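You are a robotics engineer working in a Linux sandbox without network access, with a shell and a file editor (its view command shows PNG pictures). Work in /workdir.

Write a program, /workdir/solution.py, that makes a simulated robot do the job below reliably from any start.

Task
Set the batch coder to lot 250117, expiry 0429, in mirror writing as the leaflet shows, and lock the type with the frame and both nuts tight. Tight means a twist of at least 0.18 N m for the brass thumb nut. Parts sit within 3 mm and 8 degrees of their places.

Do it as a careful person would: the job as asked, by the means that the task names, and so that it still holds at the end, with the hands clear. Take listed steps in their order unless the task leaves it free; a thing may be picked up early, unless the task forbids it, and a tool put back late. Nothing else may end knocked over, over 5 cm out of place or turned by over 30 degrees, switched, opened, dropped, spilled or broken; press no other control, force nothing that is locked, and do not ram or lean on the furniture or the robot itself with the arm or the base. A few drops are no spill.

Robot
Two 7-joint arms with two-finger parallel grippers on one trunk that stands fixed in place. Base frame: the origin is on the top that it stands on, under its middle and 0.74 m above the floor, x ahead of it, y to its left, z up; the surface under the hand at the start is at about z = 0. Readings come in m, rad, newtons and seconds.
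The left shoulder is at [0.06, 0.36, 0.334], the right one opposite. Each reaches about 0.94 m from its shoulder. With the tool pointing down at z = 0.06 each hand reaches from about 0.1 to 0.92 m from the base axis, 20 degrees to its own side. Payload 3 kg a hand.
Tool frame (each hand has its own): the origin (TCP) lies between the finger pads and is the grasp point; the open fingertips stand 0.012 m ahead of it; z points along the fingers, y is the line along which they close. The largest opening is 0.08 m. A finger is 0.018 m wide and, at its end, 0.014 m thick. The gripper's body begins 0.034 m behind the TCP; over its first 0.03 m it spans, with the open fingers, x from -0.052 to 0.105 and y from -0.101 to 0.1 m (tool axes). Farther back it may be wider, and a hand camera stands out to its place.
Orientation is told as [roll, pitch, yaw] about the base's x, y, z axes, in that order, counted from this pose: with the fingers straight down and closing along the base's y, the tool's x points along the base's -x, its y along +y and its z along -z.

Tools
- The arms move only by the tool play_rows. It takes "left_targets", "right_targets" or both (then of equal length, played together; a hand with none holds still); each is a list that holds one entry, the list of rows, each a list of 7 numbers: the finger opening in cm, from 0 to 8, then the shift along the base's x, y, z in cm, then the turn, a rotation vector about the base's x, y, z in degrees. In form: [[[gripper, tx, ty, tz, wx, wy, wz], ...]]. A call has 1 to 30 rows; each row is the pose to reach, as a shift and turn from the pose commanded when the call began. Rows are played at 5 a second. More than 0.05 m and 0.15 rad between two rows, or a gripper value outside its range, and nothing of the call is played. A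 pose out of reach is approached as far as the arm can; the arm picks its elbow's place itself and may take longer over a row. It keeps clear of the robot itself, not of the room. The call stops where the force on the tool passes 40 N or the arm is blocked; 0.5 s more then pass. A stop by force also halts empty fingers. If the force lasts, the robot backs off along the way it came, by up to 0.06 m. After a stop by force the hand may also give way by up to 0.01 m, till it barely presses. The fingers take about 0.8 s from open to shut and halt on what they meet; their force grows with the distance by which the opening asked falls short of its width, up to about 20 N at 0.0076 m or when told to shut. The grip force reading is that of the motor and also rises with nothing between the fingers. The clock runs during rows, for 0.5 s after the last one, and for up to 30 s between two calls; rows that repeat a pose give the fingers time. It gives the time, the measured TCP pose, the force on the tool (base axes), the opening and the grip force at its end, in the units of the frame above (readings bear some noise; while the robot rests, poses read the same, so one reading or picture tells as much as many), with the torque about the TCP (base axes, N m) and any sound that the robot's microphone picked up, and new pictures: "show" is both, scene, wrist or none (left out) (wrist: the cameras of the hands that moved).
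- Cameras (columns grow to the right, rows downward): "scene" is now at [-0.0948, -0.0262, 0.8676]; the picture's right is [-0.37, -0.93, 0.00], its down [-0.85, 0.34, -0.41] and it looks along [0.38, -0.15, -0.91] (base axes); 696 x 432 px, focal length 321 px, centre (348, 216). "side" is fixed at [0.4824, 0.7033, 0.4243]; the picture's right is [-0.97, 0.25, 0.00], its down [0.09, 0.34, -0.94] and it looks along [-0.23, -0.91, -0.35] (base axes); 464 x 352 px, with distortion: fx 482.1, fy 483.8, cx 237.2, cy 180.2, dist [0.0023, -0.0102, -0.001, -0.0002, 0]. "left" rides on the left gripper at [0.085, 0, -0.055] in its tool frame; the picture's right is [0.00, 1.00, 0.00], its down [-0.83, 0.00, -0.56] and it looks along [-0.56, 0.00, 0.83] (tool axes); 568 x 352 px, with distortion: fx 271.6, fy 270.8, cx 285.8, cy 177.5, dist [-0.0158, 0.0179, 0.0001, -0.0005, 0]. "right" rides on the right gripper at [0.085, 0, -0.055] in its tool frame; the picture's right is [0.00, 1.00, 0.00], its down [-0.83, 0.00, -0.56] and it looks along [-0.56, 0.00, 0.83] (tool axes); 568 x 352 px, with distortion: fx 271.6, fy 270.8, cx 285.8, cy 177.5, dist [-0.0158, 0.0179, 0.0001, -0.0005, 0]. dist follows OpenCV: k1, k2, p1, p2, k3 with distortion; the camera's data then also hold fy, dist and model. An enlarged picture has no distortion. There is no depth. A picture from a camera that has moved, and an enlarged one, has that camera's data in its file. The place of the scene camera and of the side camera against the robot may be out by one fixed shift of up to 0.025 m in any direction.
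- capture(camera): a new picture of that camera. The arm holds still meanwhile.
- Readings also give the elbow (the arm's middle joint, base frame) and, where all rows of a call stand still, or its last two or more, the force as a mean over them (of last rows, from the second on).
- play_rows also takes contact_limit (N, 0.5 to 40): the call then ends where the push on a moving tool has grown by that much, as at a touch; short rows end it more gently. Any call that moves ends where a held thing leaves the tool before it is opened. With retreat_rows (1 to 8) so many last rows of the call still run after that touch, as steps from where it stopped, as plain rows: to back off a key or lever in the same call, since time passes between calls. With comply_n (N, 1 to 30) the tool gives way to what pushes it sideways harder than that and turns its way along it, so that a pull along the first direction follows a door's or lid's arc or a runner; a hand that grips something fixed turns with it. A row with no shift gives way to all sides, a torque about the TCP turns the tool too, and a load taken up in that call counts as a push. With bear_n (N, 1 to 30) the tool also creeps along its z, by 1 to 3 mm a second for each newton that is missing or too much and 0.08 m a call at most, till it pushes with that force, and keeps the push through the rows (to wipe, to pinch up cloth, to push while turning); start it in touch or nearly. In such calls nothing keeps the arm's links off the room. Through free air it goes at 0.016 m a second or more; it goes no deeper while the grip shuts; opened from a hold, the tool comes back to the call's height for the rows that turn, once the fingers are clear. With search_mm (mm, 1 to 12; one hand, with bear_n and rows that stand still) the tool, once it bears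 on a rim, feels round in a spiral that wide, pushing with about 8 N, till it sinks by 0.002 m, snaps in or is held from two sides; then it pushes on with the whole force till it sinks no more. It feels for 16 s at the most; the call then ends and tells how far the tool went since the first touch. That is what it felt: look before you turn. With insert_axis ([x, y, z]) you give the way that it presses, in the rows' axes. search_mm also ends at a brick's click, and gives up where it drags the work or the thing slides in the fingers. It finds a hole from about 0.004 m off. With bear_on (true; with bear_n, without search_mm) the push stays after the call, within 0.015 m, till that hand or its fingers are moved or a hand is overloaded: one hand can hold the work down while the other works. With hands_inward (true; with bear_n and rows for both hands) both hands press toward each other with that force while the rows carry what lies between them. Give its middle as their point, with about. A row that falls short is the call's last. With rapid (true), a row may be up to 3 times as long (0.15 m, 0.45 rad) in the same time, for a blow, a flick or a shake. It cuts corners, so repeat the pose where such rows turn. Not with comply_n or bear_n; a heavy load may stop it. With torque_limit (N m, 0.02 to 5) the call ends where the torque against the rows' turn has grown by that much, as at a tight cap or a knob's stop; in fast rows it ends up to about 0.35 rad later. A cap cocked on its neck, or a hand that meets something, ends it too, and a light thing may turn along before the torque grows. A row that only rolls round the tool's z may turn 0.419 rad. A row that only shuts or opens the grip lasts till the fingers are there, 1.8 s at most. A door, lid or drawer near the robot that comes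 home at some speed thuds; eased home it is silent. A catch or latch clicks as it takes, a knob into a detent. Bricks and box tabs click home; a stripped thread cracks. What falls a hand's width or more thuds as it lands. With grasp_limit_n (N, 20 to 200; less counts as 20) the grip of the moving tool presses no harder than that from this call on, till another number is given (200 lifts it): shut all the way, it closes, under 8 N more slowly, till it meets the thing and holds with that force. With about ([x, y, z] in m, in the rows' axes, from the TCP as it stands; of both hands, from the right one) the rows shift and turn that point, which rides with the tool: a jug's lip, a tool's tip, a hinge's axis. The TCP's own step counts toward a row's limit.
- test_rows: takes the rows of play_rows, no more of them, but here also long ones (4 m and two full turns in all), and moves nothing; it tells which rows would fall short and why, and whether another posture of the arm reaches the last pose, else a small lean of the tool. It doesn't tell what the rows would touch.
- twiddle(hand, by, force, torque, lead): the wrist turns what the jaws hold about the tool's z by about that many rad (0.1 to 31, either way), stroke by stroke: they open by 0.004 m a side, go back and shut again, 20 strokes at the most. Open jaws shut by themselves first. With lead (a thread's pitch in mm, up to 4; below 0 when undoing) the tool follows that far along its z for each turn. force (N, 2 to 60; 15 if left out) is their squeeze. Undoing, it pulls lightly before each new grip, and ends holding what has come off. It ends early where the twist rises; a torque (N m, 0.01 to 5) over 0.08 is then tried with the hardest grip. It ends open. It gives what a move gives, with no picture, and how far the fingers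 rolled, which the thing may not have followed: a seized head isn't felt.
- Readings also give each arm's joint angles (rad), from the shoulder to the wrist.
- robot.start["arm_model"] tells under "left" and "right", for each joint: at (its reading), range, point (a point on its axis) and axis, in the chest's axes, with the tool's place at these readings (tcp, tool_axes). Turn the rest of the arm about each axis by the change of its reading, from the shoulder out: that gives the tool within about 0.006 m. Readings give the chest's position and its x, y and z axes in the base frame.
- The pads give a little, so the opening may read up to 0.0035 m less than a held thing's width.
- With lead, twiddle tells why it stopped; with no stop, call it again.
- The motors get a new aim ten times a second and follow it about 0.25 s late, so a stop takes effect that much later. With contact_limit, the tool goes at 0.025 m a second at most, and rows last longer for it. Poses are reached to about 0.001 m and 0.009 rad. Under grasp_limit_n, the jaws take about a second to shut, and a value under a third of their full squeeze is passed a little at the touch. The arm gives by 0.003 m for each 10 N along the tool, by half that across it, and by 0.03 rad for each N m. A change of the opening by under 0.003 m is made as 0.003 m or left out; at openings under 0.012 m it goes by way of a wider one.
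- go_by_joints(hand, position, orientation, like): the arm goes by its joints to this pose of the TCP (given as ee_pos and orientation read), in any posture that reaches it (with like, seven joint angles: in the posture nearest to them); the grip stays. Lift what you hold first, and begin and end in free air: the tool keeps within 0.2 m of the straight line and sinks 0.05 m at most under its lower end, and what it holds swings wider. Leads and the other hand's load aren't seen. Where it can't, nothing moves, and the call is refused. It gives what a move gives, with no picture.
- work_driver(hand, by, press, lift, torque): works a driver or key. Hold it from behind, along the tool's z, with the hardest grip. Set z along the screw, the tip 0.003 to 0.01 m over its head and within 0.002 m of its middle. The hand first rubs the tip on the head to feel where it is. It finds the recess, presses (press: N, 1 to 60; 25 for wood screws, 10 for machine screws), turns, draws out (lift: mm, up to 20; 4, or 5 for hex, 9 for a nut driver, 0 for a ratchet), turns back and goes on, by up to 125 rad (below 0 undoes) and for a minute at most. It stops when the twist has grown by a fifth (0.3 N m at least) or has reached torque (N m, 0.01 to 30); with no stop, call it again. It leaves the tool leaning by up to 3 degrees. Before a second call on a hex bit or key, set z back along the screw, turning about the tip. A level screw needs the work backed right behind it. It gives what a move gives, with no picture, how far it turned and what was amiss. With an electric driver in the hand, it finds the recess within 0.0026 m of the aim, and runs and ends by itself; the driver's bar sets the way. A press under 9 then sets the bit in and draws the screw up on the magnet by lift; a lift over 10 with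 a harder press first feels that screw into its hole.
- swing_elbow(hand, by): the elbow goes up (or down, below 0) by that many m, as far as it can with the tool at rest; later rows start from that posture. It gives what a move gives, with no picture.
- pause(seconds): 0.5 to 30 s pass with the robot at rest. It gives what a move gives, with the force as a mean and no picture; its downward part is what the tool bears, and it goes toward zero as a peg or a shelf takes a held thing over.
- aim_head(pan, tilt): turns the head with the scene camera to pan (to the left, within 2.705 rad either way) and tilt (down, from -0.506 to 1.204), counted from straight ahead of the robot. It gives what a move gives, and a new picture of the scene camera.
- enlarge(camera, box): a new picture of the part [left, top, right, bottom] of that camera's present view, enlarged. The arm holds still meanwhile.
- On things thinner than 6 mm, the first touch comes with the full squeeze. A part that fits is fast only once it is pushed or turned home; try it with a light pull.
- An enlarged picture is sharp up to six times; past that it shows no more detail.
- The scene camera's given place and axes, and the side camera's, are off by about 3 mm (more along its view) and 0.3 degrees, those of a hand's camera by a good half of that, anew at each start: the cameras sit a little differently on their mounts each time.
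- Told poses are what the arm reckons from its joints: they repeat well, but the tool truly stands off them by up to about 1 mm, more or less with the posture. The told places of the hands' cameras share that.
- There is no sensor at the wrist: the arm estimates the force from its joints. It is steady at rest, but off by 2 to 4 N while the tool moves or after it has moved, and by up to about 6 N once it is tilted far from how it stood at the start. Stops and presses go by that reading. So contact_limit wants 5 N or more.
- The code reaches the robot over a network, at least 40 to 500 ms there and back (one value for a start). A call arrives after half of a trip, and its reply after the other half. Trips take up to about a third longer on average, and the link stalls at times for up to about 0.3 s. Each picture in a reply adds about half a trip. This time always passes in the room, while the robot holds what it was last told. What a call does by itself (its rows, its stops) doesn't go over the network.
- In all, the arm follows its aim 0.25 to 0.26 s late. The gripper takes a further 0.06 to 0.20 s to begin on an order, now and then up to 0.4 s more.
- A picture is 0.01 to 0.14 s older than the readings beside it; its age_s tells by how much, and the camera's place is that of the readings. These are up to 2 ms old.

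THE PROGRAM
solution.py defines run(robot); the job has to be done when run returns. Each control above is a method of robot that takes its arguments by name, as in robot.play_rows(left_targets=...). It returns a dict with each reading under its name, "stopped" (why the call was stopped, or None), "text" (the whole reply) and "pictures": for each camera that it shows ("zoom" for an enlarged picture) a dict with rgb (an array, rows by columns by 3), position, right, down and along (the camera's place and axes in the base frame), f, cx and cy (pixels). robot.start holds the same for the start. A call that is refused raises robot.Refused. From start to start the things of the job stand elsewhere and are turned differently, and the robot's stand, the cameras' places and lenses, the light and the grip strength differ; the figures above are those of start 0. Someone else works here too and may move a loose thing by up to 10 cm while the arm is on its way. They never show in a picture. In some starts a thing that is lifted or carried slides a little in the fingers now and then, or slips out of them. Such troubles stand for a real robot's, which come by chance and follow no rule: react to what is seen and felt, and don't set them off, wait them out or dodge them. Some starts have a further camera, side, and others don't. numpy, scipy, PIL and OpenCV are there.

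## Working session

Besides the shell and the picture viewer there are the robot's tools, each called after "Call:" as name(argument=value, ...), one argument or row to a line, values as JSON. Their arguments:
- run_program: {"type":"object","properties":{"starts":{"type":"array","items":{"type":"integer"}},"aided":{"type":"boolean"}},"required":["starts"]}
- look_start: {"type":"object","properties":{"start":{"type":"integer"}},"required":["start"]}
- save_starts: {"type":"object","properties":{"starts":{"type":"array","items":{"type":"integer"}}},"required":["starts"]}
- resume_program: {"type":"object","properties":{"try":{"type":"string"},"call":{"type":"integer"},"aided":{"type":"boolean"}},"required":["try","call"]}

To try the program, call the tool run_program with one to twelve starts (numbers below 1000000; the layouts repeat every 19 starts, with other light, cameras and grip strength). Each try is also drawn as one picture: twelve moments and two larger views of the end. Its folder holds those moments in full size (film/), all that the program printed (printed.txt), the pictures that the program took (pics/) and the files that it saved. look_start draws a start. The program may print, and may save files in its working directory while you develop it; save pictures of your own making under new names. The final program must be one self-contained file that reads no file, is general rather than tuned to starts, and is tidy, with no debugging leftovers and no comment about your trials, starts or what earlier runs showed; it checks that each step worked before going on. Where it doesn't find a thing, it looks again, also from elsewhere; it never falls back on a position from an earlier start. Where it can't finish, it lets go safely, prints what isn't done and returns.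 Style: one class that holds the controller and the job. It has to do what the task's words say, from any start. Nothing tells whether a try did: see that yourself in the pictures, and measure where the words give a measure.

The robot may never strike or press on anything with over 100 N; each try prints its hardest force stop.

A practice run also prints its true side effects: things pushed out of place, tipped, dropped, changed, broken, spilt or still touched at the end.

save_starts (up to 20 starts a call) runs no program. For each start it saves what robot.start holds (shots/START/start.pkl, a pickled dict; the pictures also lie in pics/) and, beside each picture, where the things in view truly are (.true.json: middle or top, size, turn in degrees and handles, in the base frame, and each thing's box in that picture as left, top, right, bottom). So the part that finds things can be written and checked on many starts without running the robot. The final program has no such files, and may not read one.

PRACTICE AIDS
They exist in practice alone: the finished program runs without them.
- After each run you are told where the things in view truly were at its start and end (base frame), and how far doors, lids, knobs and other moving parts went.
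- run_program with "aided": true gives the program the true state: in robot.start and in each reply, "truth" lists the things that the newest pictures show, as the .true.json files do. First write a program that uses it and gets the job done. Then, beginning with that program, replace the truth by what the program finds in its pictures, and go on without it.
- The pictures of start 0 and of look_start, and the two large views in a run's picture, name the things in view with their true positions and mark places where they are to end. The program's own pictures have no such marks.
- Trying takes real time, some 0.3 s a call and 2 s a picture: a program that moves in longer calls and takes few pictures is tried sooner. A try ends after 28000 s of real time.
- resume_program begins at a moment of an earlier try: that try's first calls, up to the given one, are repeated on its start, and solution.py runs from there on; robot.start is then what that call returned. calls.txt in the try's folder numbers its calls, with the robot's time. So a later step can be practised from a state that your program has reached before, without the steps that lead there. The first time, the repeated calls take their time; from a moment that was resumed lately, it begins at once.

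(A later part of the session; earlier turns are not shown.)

```bash
cd /workdir && ls && wc -l src/*.py && cat src/a_geometry.py src/b_shapes.py
```

```text
__pycache__
build.py
cand.pkl
dev.py
dev_tail.py
devlib.py
geo.py
lay.py
mont.py
pics
runs
shots
showlog.py
solution.py
src
st.sh
start0
state.pkl
sv.py
v
x1.py
x2.py
x3.py
  156 src/a_geometry.py
  140 src/b_shapes.py
   98 src/c_fit.py
  227 src/d_find.py
  275 src/e_plan.py
  673 src/f_job.py
 1569 total
"""Sets the batch coder to lot 250117, expiry 0429, and locks the type with the frame and both nuts.

Lengths are in mm and angles in degrees, except where the robot is spoken to. A pose is a 4 x 4 matrix.
"""
import itertools
from types import SimpleNamespace as Record

import cv2
import numpy as np
from scipy.optimize import least_squares
from scipy.spatial.transform import Rotation

LOT, EXPIRY = "250117", "0429"
TIGHT = 0.18  # N m

# ---------------------------------------------------------------- poses and boxes

X, Y, Z = np.eye(3)
FINGERS_DOWN = np.diag([-1.0, 1.0, -1.0, 1.0])


def at(x=0.0, y=0.0, z=0.0):
    pose = np.eye(4)
    pose[:3, 3] = x, y, z
    return pose


def turn(axis, degrees=1.0):
    pose = np.eye(4)
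    pose[:3, :3] = cv2.Rodrigues(np.radians(np.multiply(axis, degrees), dtype=float))[0]
    return pose


def pose_of(metres, axes):
    """The pose with an origin and three axes as the robot tells them."""
    pose = at(*np.multiply(metres, 1000))
    pose[:3, :3] = Rotation.from_matrix(np.transpose(axes)).as_matrix()
    return pose


def inverse(pose):
    return np.linalg.inv(pose)


def place(pose):
    return pose[:3, 3]


def carry(pose, points):
    return np.asarray(points, float) @ pose[:3, :3].T + pose[:3, 3]


def turn_between(a, b):
    """The rotation vector, in the base's axes, that takes pose a to pose b."""
    return Rotation.from_matrix(b[:3, :3] @ a[:3, :3].T).as_rotvec(degrees=True)


def six(pose):
    """A pose as its shift and its rotation vector."""
    return np.r_[place(pose), turn_between(np.eye(4), pose)]


def from_six(numbers):
    return at(*numbers[:3]) @ turn(numbers[3:6])


def heading(vector):
    return np.degrees(np.arctan2(vector[1], vector[0]))


def wrap(degrees):
    return (degrees + 180.0) % 360.0 - 180.0


def lean(pose):
    """The angle between a pose's z and the vertical."""
    return np.degrees(np.arccos(np.clip(pose[2, 2], -1, 1)))


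def level(pose, height):
    return at(*place(pose)[:2], height) @ turn(Z, heading(pose[:3, 0]))


def raised(pose, height):
    """A pose lifted to a height, unless it is higher."""
    return at(z=max(0, height - pose[2, 3])) @ pose


def length(vectors):
    return np.linalg.norm(vectors, axis=-1)


def unit(vectors):
    return vectors / (length(vectors)[..., None] + 1e-12)


def hand_pose(point, yaw=0.0, pitch=0.0):
    """Fingers down; the camera looks toward the heading yaw, and pitch raises it."""
    return at(*point) @ turn(Z, yaw) @ turn(Y, pitch) @ FINGERS_DOWN


def box(xs, ys, zs, pose=np.eye(4)):
    """A box is its middle's pose and its half sides."""
    spans = np.array([xs, ys, zs], float)
    return pose @ at(*spans.mean(1)), np.abs(spans[:, 1] - spans[:, 0]) / 2


def posed(pose, boxes, grow=0.0):
    return [(pose @ middle, half + grow) for middle, half in boxes]


def corners(solid):
    middle, half = solid
    return carry(middle, np.array(list(itertools.product((-1, 1), repeat=3))) * half)


def top_of(solid):
    middle, half = solid
    return middle[2, 3] + np.abs(middle[2, :3]) @ half


def distance(points, solid):
    middle, half = solid
    return length(np.maximum(np.abs(carry(inverse(middle), points)) - half, 0))


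def hidden(eye, points, boxes, reach=1.0):
    """Which lines from the eye to the points (reach times as long) pass through one of the boxes."""
    result = np.zeros(len(points), bool)
    for middle, half in boxes:
        origin = (eye - place(middle)) @ middle[:3, :3]
        way = (points - eye) @ middle[:3, :3] + 1e-9
        near, far = (-half - origin) / way, (half - origin) / way
        enter, leave = np.minimum(near, far).max(1), np.maximum(near, far).min(1)
        result |= (enter < leave) & (enter < reach) & (leave > 0)
    return result


def clearance(first, second):
    """The least gap between two lists of boxes, by their separating axes; below 0 where they overlap."""
    if not first or not second:
        return np.inf
    (pose_a, half_a), (pose_b, half_b) = (map(np.array, zip(*boxes)) for boxes in (first, second))
    offset = pose_b[None, :, :3, 3] - pose_a[:, None, :3, 3]
    rough = length(offset) - length(half_a)[:, None] - length(half_b)[None]
    i, j = np.nonzero(rough < 30)
    if not len(i):
        return rough.min()
    axes_a, axes_b = pose_a[i, :3, :3].swapaxes(1, 2), pose_b[j, :3, :3].swapaxes(1, 2)
    crossed = unit(np.cross(axes_a[:, :, None], axes_b[:, None]).reshape(-1, 9, 3))
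    axes = np.concatenate([axes_a, axes_b, crossed], 1)
    gaps = np.abs(np.einsum("nkc,nc->nk", axes, offset[i, j]))
    for sides, half in ((axes_a, half_a[i]), (axes_b, half_b[j])):
        gaps -= np.einsum("nks,ns->nk", np.abs(np.einsum("nkc,nsc->nks", axes, sides)), half)
    gaps[length(axes) < 0.99] = -np.inf
    return min(gaps.max(1).min(), 30.0)


# ---------------------------------------------------------------- the hand and the parts

TIP = 12.0  # how far the fingertips stand ahead of the tool's origin
PALM = [box((-20, 20), (-102, 102), (-34, -52)), box((-32, 32), (-102, 102), (-52, -100)),
        box((-28, -53), (-32, 32), (-42, -84)), box((-14, 14), (-15, 15), (-15, 15), at(90, 0, -62) @ turn(Y, -34)),
        box((30, 85), (-8, 8), (-60, -95)), box((-60, 60), (-60, 60), (-100, -260))]


def fingers(opening):
    boxes = []
    for side in (-1, 1):
        def across(inner, outer):
            return side * (opening / 2 + inner), side * (opening / 2 + outer)
        boxes += [box((-9, 9), across(0, 14), (-6, TIP - 3)), box((-6.5, 6.5), across(0, 14), (TIP - 3, TIP)),
                  box((-10, 10), across(9, 20), (-6, -15)), box((-11, 11), across(9, 26), (-15, -34))]
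    return boxes


WARM, BRASS, COOL, BLUE, LIGHT = np.float32([[1, 0, -1], [0.7, 0.4, -0.95], [-1, 0, 1], [0, 0.3, 0.7], [1 / 3] * 3])


def edge_points(start, end, first_face, second_face, colour, spacing):
    """Rows of [point, direction, the normals of the two faces that meet there, the colour that falls off there]."""
    start, end = np.array(start, float), np.array(end, float)
    count = max(3, int(length(end - start) / spacing))
    margin = min(0.2, 1.2 / length(end - start))
    return [[start + share * (end - start), unit(end - start), first_face, second_face, colour]
            for share in np.linspace(margin, 1 - margin, count)]


def box_edges(solid, rounding, colour, spacing=1.2):
    middle, half = solid
    half, rows = half - rounding, []
    for along, first, second in ((X, Y, Z), (Y, Z, X), (Z, X, Y)):
        for a, b in itertools.product((-1, 1), repeat=2):
            centre = place(middle) + (a * first + b * second) * half
            rows += edge_points(centre - along * half, centre + along * half, a * first, b * second, colour, spacing)
    return rows


def rim_edges(x, y, wide, deep, colour, hole=False, spacing=2.0):
    """The edges of a rectangular top face at z = 0, or of a hole in it."""
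    rows, half = [], np.array([wide, deep, 0]) / 2
    for out, along in ((X, Y), (-X, Y), (Y, X), (-Y, X)):
        centre = np.array([x, y, 0]) + out * half
        rows += edge_points(centre - along * half, centre + along * half, Z, -out if hole else out, colour, spacing)
    return rows


def circle_edges(radius, z, face, colour, hole=False):
    rows = []
    for angle in np.linspace(0, 2 * np.pi, int(radius * 5), endpoint=False):
        out = np.array([np.cos(angle), np.sin(angle), 0])
        rows.append([out * radius + z * Z, np.cross(Z, out), face, -out if hole else out, colour])
    return rows


def shape(boxes, outline=(), rims=(), rounding=0.0, covers=()):
    """Outline edges count where they bound the part in a picture; rims count wherever their top face shows.

    covers are boxes that go with the part and may hide its edges.
    """
    edges = np.array([*outline, *rims], float)
    return Record(boxes=boxes, edges=edges, is_rim=np.arange(len(edges)) >= len(outline), rounding=rounding,
                  covers=covers)


def posed_edges(pose, rows):
    return [[carry(pose, point), *(np.array(ways) @ pose[:3, :3].T), colour] for point, *ways, colour in rows]


# A type: origin under its foot, y toward the top of its figure.
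TYPE_WIDE, FOOT_LONG, FOOT_HIGH, BODY_LONG, TYPE_HIGH = 13.0, 22.0, 8.8, 17.2, 25.0
TYPE_BOXES = [box((-TYPE_WIDE / 2, TYPE_WIDE / 2), (-FOOT_LONG / 2, FOOT_LONG / 2), (0, FOOT_HIGH)),
              box((-TYPE_WIDE / 2, TYPE_WIDE / 2), (-BODY_LONG / 2, BODY_LONG / 2), (FOOT_HIGH - 2, TYPE_HIGH))]
TYPE = shape(TYPE_BOXES, outline=[row for solid in TYPE_BOXES for row in box_edges(solid, 0.8, WARM)], rounding=0.8)

# The holder: origin in the middle of its top, y toward the lot row. Mirror writing runs from +x to -x.
HOLDER_HIGH, POCKET_DEEP, POCKET_PITCH, ROW_Y, STUD_X, STUD_HIGH = 24.0, 8.0, 17.0, 16.0, 69.0, 17.5
POCKETS = [Record(figure=figure, pose=at(((len(text) - 1) / 2 - k) * POCKET_PITCH, y, -POCKET_DEEP))
           for text, y in ((LOT, ROW_Y), (EXPIRY, -ROW_Y)) for k, figure in enumerate(text)]
STUDS = [box((x - 3, x + 3), (-3, 3), (0, STUD_HIGH)) for x in (-STUD_X, STUD_X)]
BLOCK = box((-90, 90), (-42, 42), (-HOLDER_HIGH, 0))
HOLDER_RIMS = rim_edges(0, 0, 180, 84, COOL) + [row for pocket in POCKETS for row in rim_edges(
    *place(pocket.pose)[:2], 13.8, 22.8, BLUE, hole=True, spacing=1.5)]

# The frame: origin in the middle of its top, y toward the long window.
FRAME_WIDE, FRAME_THICK = 58.0, 5.0
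FRAME_HOLES = [(0, ROW_Y, 100, 18.2), (0, -ROW_Y, 66, 18.2), (STUD_X, 0, 6.9, 6.9), (-STUD_X, 0, 6.9, 6.9)]
FRAME = shape([box((-83, 83), (-FRAME_WIDE / 2, FRAME_WIDE / 2), (-FRAME_THICK, 0))],
              rims=rim_edges(0, 0, 166, FRAME_WIDE, LIGHT) + [
                  row for hole in FRAME_HOLES for row in rim_edges(*hole, LIGHT, hole=True)])

# A nut: origin in the middle of its top.
NUT_RADIUS, NUT_HIGH, KNURL_HIGH = 13.0, 11.0, 8.5
NUT = shape([box((-12.6, 12.6), (-5.2, 5.2), (-NUT_HIGH, 0), turn(Z, yaw)) for yaw in (0, 45, 90, 135)],
            outline=circle_edges(NUT_RADIUS, 0, Z, BRASS) + circle_edges(NUT_RADIUS, -KNURL_HIGH, -Z, BRASS),
            rims=circle_edges(3.3, 0, Z, LIGHT, hole=True))

# The board, known by the rims of its two trays: origin over its middle at their top, x away from the robot.
BOARD_HIGH, RIM_HIGH = 8.0, 4.5
BOARD = box((-150, 150), (-330, 330), (-RIM_HIGH - BOARD_HIGH, -RIM_HIGH))
RAILS = [box((50, 120), (y - 3, y + 3), (-RIM_HIGH, 3.5)) for y in (-50, 50)]
TRAYS = shape([box(xs, np.add(ys, y), (-RIM_HIGH, 0)) for y in (-216, 216) for xs, ys in (
    ((-102, -97), (-79, 79)), ((27, 32), (-79, 79)), ((-102, 32), (-79, -74)), ((-102, 32), (74, 79)))],
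    rims=[row for y in (-216, 216) for row in rim_edges(-35, y, 133.5, 158, WARM, spacing=4.0)
          + rim_edges(-35, y, 125, 150, WARM, hole=True, spacing=4.0)])

# The leaflet leans back behind the board: origin on the table under its lower edge, x away from the robot.
LEAFLET_BEHIND, LEAFLET_FACE = 176.0, at(0, 0, 7) @ turn(Y, -54)
LEAFLET = shape([box((-1, 325), (-222, 222), (-8, 0), LEAFLET_FACE)],
                rims=posed_edges(LEAFLET_FACE, rim_edges(160, 0, 320, 420, LIGHT, spacing=4.0)))


def holder_with(fitted):
    """The shape of the holder with some parts, each at its pose, on it."""
    boxes = STUDS + [solid for part, pose in fitted for solid in posed(pose, part.boxes)]
    return shape([BLOCK, *boxes], rims=HOLDER_RIMS, covers=posed(np.eye(4), boxes, 1))


def oval(x, y, wide, high):
    return [(x + wide * np.cos(angle), y + high * np.sin(angle)) for angle in np.linspace(0, 2 * np.pi, 25)]


# The middle lines of the figures on the types, seen from above.
STROKES = {
    "0": [oval(0, 0, 3.7, 6)],
    "1": [[(2.6, 3), (-0.6, 6), (-0.6, -6)]],
    "2": [[(3.4, 3.5), (2.3, 5.3), (0, 6), (-2.4, 5.2), (-3.5, 2.8), (-2.8, 0.9), (3.5, -6), (-3.7, -6)]],
    "3": [[(3.1, 4), (2, 5.4), (0, 5.9), (-2.3, 5.1), (-3.2, 3), (-2.3, 0.9), (0, 0), (-2.6, -0.9), (-3.6, -3),
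           (-2.6, -5.2), (0, -6.1), (2.3, -5.5), (3.5, -4.2)]],
    "4": [[(-1.8, -6), (-1.9, 6), (3.9, -2.4), (-3.8, -2.3)]],
    "5": [[(-3.2, 6), (2.6, 6), (2.8, 0.4), (0, 1.7), (-2.6, 0.7), (-3.7, -2), (-2.6, -4.9), (0, -6), (2.2, -5.4),
           (3.5, -4)]],
    "7": [[(3.6, 6), (-3.7, 6), (1.1, -6)]],
    "8": [oval(0, 3, 3.1, 2.9), oval(0, -3, 3.7, 3)],
    "9": [oval(0, 2.3, 3.65, 3.6), [(-3.7, 2.3), (-3.7, -2), (-2.7, -4.9), (0, -6.1), (2, -5.7), (3.3, -4.7)]],
}
```

```bash
cd /workdir && cat src/e_plan.py
```

```text
# ---------------------------------------------------------------- the arms

SIDES = {"left": 1, "right": -1}
CAMERA_PLACE = 85.0, 0.0, -55.0  # on the hand
TABLE = box((-900, 900), (-900, 900), (-50, 0))
TRUNK = [box((-80, 50), (-45, 45), (0, 900))] + [box((-100, 110), (y - 50, y + 50), (0, 400)) for y in (-360, 360)]
FEET = [box((-98, 98), (-26, 26), (0, 170), at(60, y) @ turn(Z, yaw))  # the robot keeps its hands out of these
        for y in (-360, 360) for yaw in range(-60, 91, 30)]
LOW_WAY, HIGH_WAY = 92.0, 145.0  # the least heights for going across by rows and by the joints


def bounds(left, right):
    """What an arm keeps clear of: the trunk, and walls that may stand so far to either side."""
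    return TRUNK + [box((-900, 900), (y, 2 * y), (0, 1200)) for y in (left, -right)]


def told_pose(readings, hand):
    axes = Rotation.from_euler("xyz", readings[f"{hand}_orientation"]).as_matrix().T
    return pose_of(readings[f"{hand}_ee_pos"], axes) @ FINGERS_DOWN


def arm_of(start, hand):
    model, chest = start["arm_model"][hand], pose_of(start["chest position"], start["chest axes"])
    camera = lens_of(start["pictures"][hand])
    camera.mount, camera.error, camera.tint = inverse(told_pose(start, hand)) @ camera.pose, np.eye(4), 0.0
    camera.mount[:3, 3] = CAMERA_PLACE
    bias = place(camera.pose @ inverse(camera.mount)) - place(told_pose(start, hand))
    free = max(495, abs(told_pose(start, hand)[1, 3]) + 135)
    return Record(hand=hand, side=SIDES[hand], rest=np.array(model["at"]), span=np.add(model["range"], [0.09, -0.09]),
                  points=carry(chest, np.multiply(model["point"], 1000)), axes=unit(model["axis"] @ chest[:3, :3].T),
                  tool=chest @ pose_of(model["tcp"], model["tool_axes"]), camera=camera, bias=bias,
                  bounds=bounds(free, free), barred=[])


def links(arm, joints):
    """The hand's pose at these joint angles, and a point on and the direction of each joint's axis."""
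    pose, points, axes = np.eye(4), [], []
    for point, axis, angle in zip(arm.points, arm.axes, np.degrees(joints - arm.rest)):
        points.append(carry(pose, point))
        axes.append(pose[:3, :3] @ axis)
        pose = pose @ turned_about(point, turn(axis, angle), np.eye(4))
    return pose @ arm.tool, np.array(points), np.array(axes)


def reach(arm, joints, pose, free=np.ones(7)):
    """The joint angles that give a pose with the least change of those that are free; None if none are found."""
    for _ in range(16):
        now, points, axes = links(arm, joints)
        miss = np.r_[(place(pose) - place(now)) / 1000, np.radians(turn_between(now, pose))]
        if length(miss) < 0.001:
            return joints
        rates = np.vstack([np.cross(axes, place(now) - points).T / 1000, axes.T]) * free
        change = rates.T @ np.linalg.solve(rates @ rates.T + 1e-5 * np.eye(6), miss)
        joints = joints + change / max(1, 2 * np.abs(change).max())
    return None


def leeway(arm, joints):
    """How far a posture keeps the joints off their ends (in 1/300 rad) and the links within bounds; sound above 0."""
    if joints is None:
        return -np.inf
    _, (_, _, upper, elbow, wrist, _, flange), axes = links(arm, joints)
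    spots = [upper, flange, (elbow + wrist) / 2, elbow + 55 * axes[3], elbow - 55 * axes[3],
             wrist + 72 * arm.side * axes[5], wrist - 20 * arm.side * axes[5]]
    return min(*300 * (joints - arm.span[:, 0]), *300 * (arm.span[:, 1] - joints),
               *(distance(spots, solid).min() - 58 for solid in arm.bounds))


def posture(arm, pose):
    """Sound joint angles for a pose and the air above it, with the elbow as upright as may be; else None."""
    if any(length((place(pose) - place(other)) * [1, 1, 0.1]) < near and length(turn_between(pose, other)) < near
           for other, near in arm.barred):
        return None
    swing, turned = np.radians(-arm.side * azimuth(arm, pose)), np.radians(twist(arm, pose))
    for swivel in (0, 0.4, -0.4, 0.8, -0.8):
        joints = reach(arm, np.array([swing - swivel, 0, swivel, 2.2, 0, 1.1, turned]), pose, free=np.arange(7) != 2)
        if leeway(arm, joints) > 0 and leeway(arm, reach(arm, joints, raised(pose, HIGH_WAY))) > 0:
            return joints
    return None


def can_reach(arm, *poses):
    return all(posture(arm, pose) is not None for pose in poses)


def stays_sound(arm, joints, poses):
    """Whether rows through the poses keep the arm as sound as it is, and leave it sound and little swivelled."""
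    least = min(0, leeway(arm, joints) - 4)
    for pose in poses:
        joints = reach(arm, joints, pose)
        if leeway(arm, joints) < least:
            return False
    return leeway(arm, joints) > 0 and abs(joints[2]) < 0.6


def azimuth(arm, pose):
    return heading(carry(pose, -200 * Z) - arm.points[0])


def yaw_of(pose):
    return heading(pose[:3, 1]) - 90


def twist(arm, pose):
    """About how far the last joint is turned when the hand has this pose."""
    return (arm.side * (yaw_of(pose) - azimuth(arm, pose)) + 225) % 360 - 225


def effort(arm, pose):
    """A cost for turning the wrist nearly to its end, for working close to the shoulder, and for reaching over."""
    turned, wrist = twist(arm, pose), carry(pose, -200 * Z)
    return (max(0, turned - 100, -188 - turned) / 4 + max(0, 380 - length((wrist - arm.points[0])[:2])) / 30
            + (max(0, -arm.side * wrist[1]) / 165) ** 2)


# ---------------------------------------------------------------- ways and grasps

PAD = 6.0  # how far the middle of the pads stands ahead of the tool's origin
LOWEST_PITCH = -33  # any lower, and the camera meets the board


def steps(start, end, swing=0.0, stride=45.0):
    """Poses from one to another, a row apart, that turn by swing about the vertical on the way."""
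    shift, tilt = place(end) - place(start), turn_between(turn(Z, swing) @ start, end)
    count = int(max(length(shift) / stride, (abs(swing) + length(tilt)) / 8)) + 1
    return [at(*share * shift) @ turned_about(
        place(start), turn(Z, swing * (share - 1)) @ turn(tilt, share) @ turn(Z, swing), start)
        for share in np.arange(1, count + 1) / count]


def least_room(poses, solids, obstacles):
    return min(clearance(posed(pose, solids), obstacles) for pose in poses)


def way_by_rows(arm, joints, start, end, solids, obstacles):
    """Up, across and down again, with room for the solids that ride with the hand; None if that cannot be."""
    swing = wrap(azimuth(arm, end) - azimuth(arm, start)) + arm.side * (twist(arm, end) - twist(arm, start))
    for height in (LOW_WAY, HIGH_WAY):
        first, last = raised(start, height), raised(end, height)
        across = steps(first, last, swing)
        way = steps(start, first) + across + steps(last, end)
        needed = min(10, least_room([first, last], solids, obstacles) - 1)
        if least_room(across, solids, obstacles) > max(needed, 0) and stays_sound(arm, joints, way):
            return way
    return None


def way_by_joints(arm, joints, start, end, solids, obstacles):
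    """The poses over start and end between which to go by the joints, and the posture to arrive in."""
    goal, ways = posture(arm, end), []
    for height in (HIGH_WAY, 200, 270, 350) if goal is not None else ():
        first, last = raised(start, height), raised(end, height)
        before, after = reach(arm, joints, first), reach(arm, goal, last)
        if before is not None and leeway(arm, after) > 0:
            swept = [links(arm, between)[0] for between in np.linspace(before, after, 26)[1:-1]]
            ways.append((least_room(swept, solids, obstacles), first, last, after))
            if ways[-1][0] > 20:
                break
    enough = 0.6 * max([0] + [way[0] for way in ways])
    return next((way[1:] for way in ways if way[0] > enough), None)


def as_rows(start, poses, openings):
    rows, last = [], np.zeros(3)
    for pose, opening in zip(poses, np.broadcast_to(openings, len(poses)).tolist()):
        way = turn_between(start, pose)
        last = way if length(way - last) < 180 else way - 360 * unit(way)
        rows.append([opening / 10, *((place(pose) - place(start)) / 10).tolist(), *last.tolist()])
    return rows


def can_stand(arm, pose, opening, obstacles, margin=5, ground=0):
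    """Whether a hand has room at a pose and reaches it; only its fingers may come near the ground."""
    standing = [solid for solid in obstacles if top_of(solid) > ground + 1]
    palm = posed(pose, PALM)
    return (clearance(posed(pose, fingers(opening)), standing) > margin and clearance(palm, obstacles) > margin + 3
            and clearance(palm, arm.bounds + FEET) > 2 and can_reach(arm, pose))


def turned_about(point, rotation, pose):
    return at(*point) @ rotation @ at(*-point) @ pose


def swung(pose, point, old, new):
    """A pose turned about a point by the least angle that takes one direction to another."""
    return turned_about(point, turn(unit(np.cross(old, new)), np.degrees(np.arccos(min(old @ new, 1)))), pose)


def settled(pose):
    """A pose with its most upright axis set truly upright."""
    up = pose[:3, np.abs(pose[2, :3]).argmax()]
    return swung(pose, place(pose), up * np.sign(up[2]), Z)


def upright_pitch(held):
    """The pitch of the hand at which a thing that it holds so stands upright."""
    return np.degrees(np.arctan2(held[0, 2], -held[2, 2]))


def holds(thing):
    """The ways to hold a thing: the axis to close along, the point between the pads, the width there, a cost."""
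    if thing.part is NUT:
        return [(carry(turn(Z, yaw), Y), height * Z, 2 * NUT_RADIUS, cost)
                for yaw in range(0, 180, 15) for height, cost in ((-1, 0), (1, 1.5))]
    if thing.part is FRAME:
        return [(Y, [x, 0, 0.5], FRAME_WIDE, abs(x) / 10) for x in (0, -15, 15, -28, 28)]
    if thing.stance in ("upright", "on its head"):
        height, long = (23, BODY_LONG) if thing.stance == "upright" else (4, FOOT_LONG)
        return [(axis, (height + higher * thing.pose[2, 2]) * Z, width, higher)
                for axis, width in ((X, TYPE_WIDE), (Y, long)) for higher in (0, 2)]
    axis, other = (Y, X) if thing.stance == "on its wide side" else (X, Y)
    neck, foot = (BODY_LONG, FOOT_LONG) if axis is Y else (TYPE_WIDE, TYPE_WIDE)
    options = [(axis, 19.5 * Z, neck, 0)] + [(axis, height * Z, foot, 3.5 - height / 8) for height in (13, 10, 6, 1)]
    options += [(Z, 0.5 * TYPE_HIGH * Z + aside * axis, TYPE_HIGH, 0.5 + abs(aside) / 3) for aside in (0, -6, 6)]
    upward = other * np.sign(thing.pose[2, :3] @ other)
    return options + [(axis, point + 5.5 * upward, width, cost + 3) for axis, point, width, cost in options]


def use_of(thing, axis, point, pitch, held):
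    """Whether a hand that holds a thing so can fit it, can tilt it toward upright, or can only move it."""
    if thing.part is not TYPE or thing.stance == "upright":
        return "fit" if pitch == 0 and axis is not X else "move"
    by_its_top = point[2] > 15 and abs(upright_pitch(held)) < 65 or thing.stance == "on its head"
    return "tilt" if pitch >= 40 and by_its_top else "move"


def grasps(thing, limit):
    """The poses in which a hand may take a thing. Fingers that close askew on a type turn it straight."""
    pose = settled(thing.pose) if np.abs(thing.pose[2, :3]).max() > 0.998 else thing.pose
    pitches = (0,) if thing.part is FRAME else (0, -20, 20, -24, -28, -32, 30, 40, 46, 54, 58)
    outline = np.vstack([corners(solid) for solid in posed(thing.pose, thing.part.boxes)])
    for (axis, spot, width, cost), flip, pitch in itertools.product(holds(thing), (0, 180), pitches):
        if cost + min(abs(pitch), abs(pitch - 46)) / 15 > limit:
            continue
        point, across = carry(thing.pose, spot), pose[:3, :3] @ axis
        tool = hand_pose(point, heading(across) - 90 + flip, pitch) @ at(z=-PAD)
        tips = min(corners(solid)[:, 2].min() for solid in posed(tool, fingers(0)[:2]))
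        tool = at(z=max(0, thing.ground + 1.3 - tips)) @ tool
        held = inverse(tool) @ swung(pose, point, across, unit(across * [1, 1, 0]))
        use = use_of(thing, axis, spot, pitch, held)
        for skew in (0, -11, 11, -22, 22) if thing.part is TYPE else (0,):
            askew = turned_about(point, turn(Z, skew), tool)
            span = 2 * np.abs((outline - point) @ askew[:3, 1]).max()
            for gap, margin, risk in ((6, 3, 0), (2.5, 1, 2), (2.5, -1, 9)):
                yield Record(use=use, pose=askew, held=held, width=width, span=span, opening=span + 2 * gap,
                             margin=margin, cost=cost + risk + abs(skew) / 8 + abs(pitch - 46 * (use == "tilt")) / 15)


def ranked_grasps(thing, goals, obstacles, arms, limit=np.inf):
    """The grasps that have room and are in reach, the best first, and those of the first arm before their equals.

    goals are the poses in which the thing may be fitted; limit is the most that a grasp may cost.
    """
    options = []
    for grasp, (rank, arm) in itertools.product((g for g in grasps(thing, limit) if g.cost < limit), enumerate(arms)):
        cost, use = grasp.cost + effort(arm, grasp.pose) + 0.6 * rank, grasp.use
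        if use == "fit":
            extra, goal = min(((effort(arm, goal @ inverse(grasp.held)), goal) for goal in goals), key=lambda o: o[0])
            options.append(Record(**{**vars(grasp), "arm": arm, "cost": cost + extra, "goal": goal}))
        use = "move" if use == "fit" else use
        detour = 0 if use == "tilt" else 5.5 if thing.part is TYPE else 15
        options.append(Record(**{**vars(grasp), "arm": arm, "cost": cost + detour, "use": use}))
    for grasp in sorted((grasp for grasp in options if grasp.cost < limit), key=lambda grasp: grasp.cost):
        onward = [grasp.goal @ inverse(grasp.held)] if grasp.use == "fit" else []
        if (can_stand(grasp.arm, grasp.pose, grasp.opening, obstacles, grasp.margin, thing.ground)
                and can_reach(grasp.arm, *onward)):
            yield grasp


def first_of(options, trouble):
    for option in options:
        return option
    raise RuntimeError(trouble)
```

```bash
cd /workdir && sed -n 1,340p src/f_job.py
```

```text
# ---------------------------------------------------------------- the controller and the job

SURVEY = [(430, 170, 280, 25), (360, 250, 270, 35)]  # x, y to the hand's own side, z, pitch
FURTHER_SURVEY = [(330, 60, 230, 30), (500, 100, 240, 30), (470, 350, 260, 30), (380, 360, 250, 40)]
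PARKING = [(400, 320, 660), (450, 310, 510), (400, 250, 600)]
FRAME_SEAT, NUT_SEAT = 6.0, 17.0  # the heights of their tops over the holder, once they are home
HOLDER_TOP = BOARD_HIGH + HOLDER_HIGH
TOP_CORNERS = corners(BLOCK) * [1, 1, 0]
NUT_OPENING = 33.0
TRIES = 6


class BatchCoder:
    """One arm works at a time, and the other waits aside. A step that goes wrong raises RuntimeError."""

    def __init__(self, robot):
        self.robot, self.readings = robot, robot.start
        self.arm, self.other = (arm_of(robot.start, hand) for hand in SIDES)
        self.aim, self.opening, self.held = self.pose(), 80.0, None
        self.board = self.leaflet = self.holder = self.frame = None
        self.things, self.fitted = [], []
        self.chance = np.random.default_rng(0)

    def run(self):
        todo = [("finding the holder and the frame", self.find_bench)]
        todo += [(f"type {k + 1}, a {pocket.figure}", self.set_type, pocket) for k, pocket in enumerate(POCKETS)]
        todo += [("the frame", self.set_frame)]
        todo += [(f"nut {k + 1}", self.set_nut, np.array([x, 0, 0])) for k, x in enumerate((-STUD_X, STUD_X))]
        while todo and self.attempt(*todo[0]):
            todo.pop(0)
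        self.attempt("clearing the hands", self.clear_hands)
        print("Not done: " + "; ".join(step[0] for step in todo) if todo else "The coder is set and locked.")

    def attempt(self, name, step, *arguments):
        self.arm.barred, self.other.barred = [], []
        for count in range(TRIES):
            try:
                if count:
                    self.recover()
                step(*arguments)
                return True
            except (RuntimeError, self.robot.Refused) as trouble:
                print(f"Trouble with {name}: {trouble}")
        return False

    def recover(self):
        """Lay down what is held, and see anew where everything is."""
        self.let_go()
        if self.frame:
            self.look_over([self.look() for _ in self.stops(SURVEY)])

    def let_go(self):
        if self.held:
            self.move(raised(self.aim, LOW_WAY))
            self.put_down()
        else:
            self.grip(max(self.opening, min(80, self.width() + 4)))
            self.move(raised(self.aim, LOW_WAY))

    def clear_hands(self):
        self.let_go()
        self.park()

    # ------------------------------------------------------------ moving

    def pose(self):
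        """Where the hand is. Its readings are all off by one shift against the places told of its camera."""
        return at(*self.arm.bias) @ told_pose(self.readings, self.arm.hand)

    def width(self):
        return 1000 * self.readings[f"{self.arm.hand}_width"]

    def note(self, readings, aim):
        """Take in the end of a move toward an aim. Gives why it was stopped, or None."""
        self.readings = readings
        stopped = readings["stopped"] or ("the arm fell short" if "out of reach" in readings["text"] else None)
        self.aim = self.pose() if stopped or aim is None else aim
        if self.held and self.width() < self.held.width - 3:
            self.held = None
            raise RuntimeError("it slipped out of the fingers")
        return stopped

    def play(self, poses, openings=None, **options):
        """Play rows through the poses. Gives why they were stopped, or None."""
        for first in range(0, len(poses), 30):
            some = poses[first:first + 30]
            targets = {f"{self.arm.hand}_targets": [as_rows(self.aim, some, openings or self.opening)]}
            stopped = self.note(self.robot.play_rows(**targets, **options), None if "bear_n" in options else some[-1])
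            if stopped:
                return stopped
        return None

    def follow(self, poses):
        """Go through free air. The readings scatter about the pose commanded, so they only mend its reckoning."""
        stopped = self.play(poses)
        miss = six(inverse(self.aim) @ self.pose())
        if stopped or length(miss[:3]) > 6 or length(miss[3:]) > 4:
            self.aim = self.pose()
            raise RuntimeError(stopped or "the arm strayed")
        self.aim = self.aim @ from_six(0.3 * miss)

    def move(self, pose):
        self.follow(steps(self.aim, pose))

    def feel(self, pose, limit=9):
        """Move slowly till something is touched. Gives how far from the pose the hand ends."""
        self.play(steps(self.aim, pose, stride=5), contact_limit=limit)
        return length(place(pose) - place(self.pose()))

    def grip(self, opening):
        self.opening = opening
        self.play([self.aim], grasp_limit_n=50)

    def travel(self, poses):
        """Go to the first of some poses to which a way is free."""
        if not any(map(self.go, itertools.islice(poses, 8))):
            raise RuntimeError("no way is free")

    def go(self, pose):
        """Go to a pose, if need be by way of open air. Gives whether that worked; if not, the pose is barred."""
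        if self.go_across(pose) or self.go_across(hand_pose((400, 170 * self.arm.side, 250))) and self.go_across(pose):
            return True
        self.arm.barred.append((pose, 9))
        return False

    def go_across(self, pose):
        """Go over everything: low and by rows where that leaves the arm in good postures, else by the joints."""
        solids = PALM + fingers(self.opening or self.width())
        if self.held:
            solids += posed(self.held.pose, self.held.thing.part.boxes)
        task = (self.arm, np.array(self.readings[f"{self.arm.hand}_joint angles"]), self.aim, pose, solids,
                self.obstacles() + self.arm.bounds)
        if (way := way_by_rows(*task)) and self.rows_reach(way):
            self.follow(way)
            return True
        if way := way_by_joints(*task):
            first, last, joints = way
            self.move(first)
            if self.hop(last, joints) and self.rows_reach(steps(last, pose)):
                self.move(pose)
                return True
        return False

    def rows_reach(self, poses, any_posture=False):
        """Ask the robot whether it can follow the poses, or at least reach the last one somehow."""
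        rows = as_rows(self.aim, poses[::-(len(poses) // 25 + 1)][::-1], self.opening)
        try:
            answer = self.robot.test_rows(**{f"{self.arm.hand}_targets": [rows]})["text"]
        except self.robot.Refused:
            return False
        return "fall short" not in answer or any_posture and "another posture" in answer

    def hop(self, pose, joints):
        """Go by the joints. Gives whether the hand got there."""
        position = (place(pose) - self.arm.bias) / 1000
        orientation = Rotation.from_matrix((pose @ FINGERS_DOWN)[:3, :3]).as_euler("xyz")
        try:
            readings = self.robot.go_by_joints(hand=self.arm.hand, position=position.tolist(),
                                               orientation=orientation.tolist(), like=joints.tolist())
        except self.robot.Refused:
            return False
        return not self.note(readings, pose)

    def park(self):
        self.travel(hand_pose((x, y * self.arm.side, z)) for x, y, z in PARKING)

    def use(self, arm):
        """Let an arm take over."""
        if arm is not self.arm:
            self.park()
            self.arm, self.other = arm, self.arm
            self.aim, self.opening = self.pose(), min(80.0, self.width())

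    # ------------------------------------------------------------ what stands where

    def fitted_boxes(self, *parts):
        return [solid for part, pose in self.fitted if part in parts for solid in posed(self.holder @ pose, part.boxes)]

    def holder_boxes(self):
        return posed(self.holder, [BLOCK, *STUDS]) + self.fitted_boxes(TYPE, FRAME, NUT)

    def loose_boxes(self, grow=0.0, but=None):
        return [solid for thing in self.things if thing is not but for solid in posed(thing.pose, thing.part.boxes, grow)]

    def frame_boxes(self):
        """The frame while it lies loose."""
        return [] if self.frame.pose is None else posed(self.frame.pose, FRAME.boxes)

    def obstacles(self, but=None):
        if not self.frame:
            return [box((0, 900), (-900, 900), (0, 100)), box((520, 900), (-900, 900), (0, 170))]
        return ([TABLE] + posed(self.board, [BOARD, *RAILS, *TRAYS.boxes]) + self.holder_boxes()
                + posed(self.leaflet, LEAFLET.boxes, 1.5) + self.loose_boxes(but=but)
                + (self.frame_boxes() if but is not self.frame else []))

    def supports(self):
        solids = posed(self.holder, [BLOCK]) + self.fitted_boxes(FRAME) + self.frame_boxes()
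        return sorted(solids + posed(self.board, [BOARD]) + [TABLE], key=top_of, reverse=True)

    def warm_fixtures(self):
        """What has the colour of the loose things without being one."""
        return (posed(self.board, TRAYS.boxes, 2) + posed(self.leaflet, LEAFLET.boxes, 1)
                + posed(self.holder, STUDS, 2) + posed(np.eye(4), self.fitted_boxes(TYPE, NUT), 2))

    # ------------------------------------------------------------ looking

    def look(self, points=None):
        """A picture from the working hand: all that its camera sees, or enlarged round some points."""
        camera = self.arm.camera
        centre = half = camera.size / 2
        if points is not None:
            camera.pose = self.pose() @ camera.mount @ camera.error
            pixels = project(camera, points)
            half = half * np.clip((np.ptp(pixels, axis=0) / camera.size).max(), 1 / 6, 1)
            centre = np.clip((pixels.min(0) + pixels.max(0)) / 2, half, camera.size - half)
        window = np.rint(np.r_[centre - half, centre + half]).astype(int).tolist()
        picture = self.robot.enlarge(camera=self.arm.hand, box=window)["pictures"]["zoom"]
        view = lens_of(picture)
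        view.hand_pose, view.told, view.pose = view.pose @ inverse(camera.mount), view.pose, view.pose @ camera.error
        view.smooth = cv2.GaussianBlur(np.float32(picture["rgb"]), (0, 0), 0.7)
        view.blockers, view.tint = posed(view.hand_pose, fingers(self.width()), 1.0), camera.tint
        self.arm.bias += 0.15 * (place(view.hand_pose) - place(self.pose()))
        return view

    def stops(self, stops):
        """Take each hand in turn to the stops on its side, the working hand first."""
        for arm in (self.arm, self.other):
            self.use(arm)
            self.opening = 80.0
            for x, y, z, pitch in stops:
                pose = hand_pose((x, y * arm.side, z), pitch=pitch)
                if can_reach(arm, pose) and self.go(pose):
                    yield arm

    def find_bench(self):
        self.holder, self.frame, views = None, None, []
        self.use(self.other)
        for arm in self.stops(SURVEY):
            views.append((arm.camera, self.look()))
            arm.camera.tint = np.median(chroma(views[-1][1]))
        self.locate_holder([view for _, view in views])
        for arm in (self.arm, self.other):
            self.calibrate(arm)
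        for camera, view in views:
            view.pose = view.told @ camera.error
        self.look_over([view for _, view in views])

    def look_over(self, views):
        """Find the large parts in some wide views, and then go and look for the small ones."""
        board, share = locate(views, TRAYS, at(320, 0, BOARD_HIGH + RIM_HIGH), range(-8, 9), (120, 200),
                              [5, 5, 0.01, 0.01, 0.01, 2])
        if share < 0.3:
            raise RuntimeError("the board is not found")
        self.board, self.leaflet = board, locate_leaflet(views, board)
        self.arm.bounds = self.other.bounds = bounds(max(530, 590 + board[1, 3]), 590 - board[1, 3])
        self.locate_holder(views)
        if not self.fitted_boxes(FRAME):
            self.locate_frame(views)
        self.survey(SURVEY)

    def locate_holder(self, views):
        part, spread = holder_with(self.fitted), [5, 5, 1, 0.5, 0.5, 3]
        yaws, flips, pose, share = range(0, 180, 3), (0, 180), None, 0
        if self.holder is not None:
            yaws, flips = heading(self.holder[:3, 0]) + np.arange(-60, 61, 3), (0,)
            pose, share = fit(views, part, self.holder, spread, (9, 6, 4, 3, 2, 1.5))
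        if share < 0.85:
            pose, share = max((pose, share), locate(views, part, at(320, 0, HOLDER_TOP), yaws, (200, 300), spread, flips),
                              key=lambda item: item[1])
        if share < 0.3:
            raise RuntimeError("the holder is not found")
        self.holder = level(pose, HOLDER_TOP)

    def locate_frame(self, views):
        """The frame lies on its rails; if it has fallen, it may lie at other heights, and aslant."""
        found = []
        for height in (21, 13, 30, 40, 54):
            found.append(locate(views, FRAME, at(350, 0, height), range(0, 180, 3), (220, 350), [5, 5, 4, 4, 4, 3],
                                (0, 180), self.fitted_boxes(TYPE)))
            if found[-1][1] > 0.75:
                break
        pose, share = max(found, key=lambda item: item[1])
        if share < 0.4:
            raise RuntimeError("the frame is not found")
        ground = HOLDER_TOP if distance(carry(inverse(self.holder), place(pose)) * [1, 1, 0], BLOCK) < 1 else BOARD_HIGH
        self.frame = Record(part=FRAME, stance="frame", pose=pose, ground=ground, figure=None, looks=0)

    def calibrate(self, arm):
        """Find how a camera truly sits on its hand, from the holder as seen from three sides."""
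        self.use(arm)
        sightings = []
        for yaw in (0, -90, -180):
            poses = (hand_pose(place(self.holder) + [x, 0, 100], arm.side * (yaw + off)) @ at(x=10)
                     for x in (0, 40) for off in (0, 20, -20))
            self.travel(pose for pose in poses if can_reach(arm, pose))
            view = self.look(carry(self.holder, TOP_CORNERS))
            pose, share = fit([view], holder_with([]), self.holder, [5, 5, 5, 2, 2, 2], (5, 4, 3, 2, 1, 0.6, 0.4))
            if share < 0.4:
                raise RuntimeError("the holder is not where it was")
            sightings.append((view.told, inverse(view.pose) @ pose))

        def holder(numbers):
            return self.holder @ at(*numbers[6:8]) @ turn(Z, numbers[8])

        def misses(numbers):
            return np.concatenate([numbers[:6] / [2, 2, 2, 0.2, 0.2, 0.2]] + [
                six(inverse(holder(numbers)) @ told @ from_six(numbers) @ seen) / [0.3, 0.3, 0.3, 0.15, 0.15, 0.1]
                for told, seen in sightings])

        best = least_squares(misses, np.zeros(9))
        if np.abs(best.fun).max() > 12:
            raise RuntimeError("the views of the holder disagree")
        arm.camera.error, self.holder = from_six(best.x), holder(best.x)

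    def survey(self, stops):
        for _ in self.stops(stops):
            self.scan()

    def scan(self):
        """Bring the list of loose things up to date with what the camera shows from where it stands."""
        view, tried = self.look(), []
        tall = self.holder_boxes() + self.frame_boxes()
        self.things = [thing for thing in self.things if not has_gone(view, thing, tall)]
        while len(tried) < 25:
            spots = [spot for spot in warm_spots(view, self.warm_fixtures() + self.loose_boxes(4))
                     if unit(place(view.pose) - spot)[2] > 0.72 and in_picture(view, project(view, spot), 14)
                     and abs(spot[1]) < 570 and all(length(spot - other) > 8 for other in tried)]
            if not spots:
                break
            tried.append(spots[0])
            self.identify(spots[0])

    def identify(self, point):
        """Look closely at a place, and note what stands there in place of what was thought to."""
        self.things = [thing for thing in self.things if length((middle(thing.part, thing.pose) - point)[:2]) > 10]
        view = self.look(point + 24 * np.vstack([np.eye(3), -np.eye(3)]))
        thing = recognise(view, point, self.supports(), self.warm_fixtures() + self.loose_boxes(1))
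        if thing:
```

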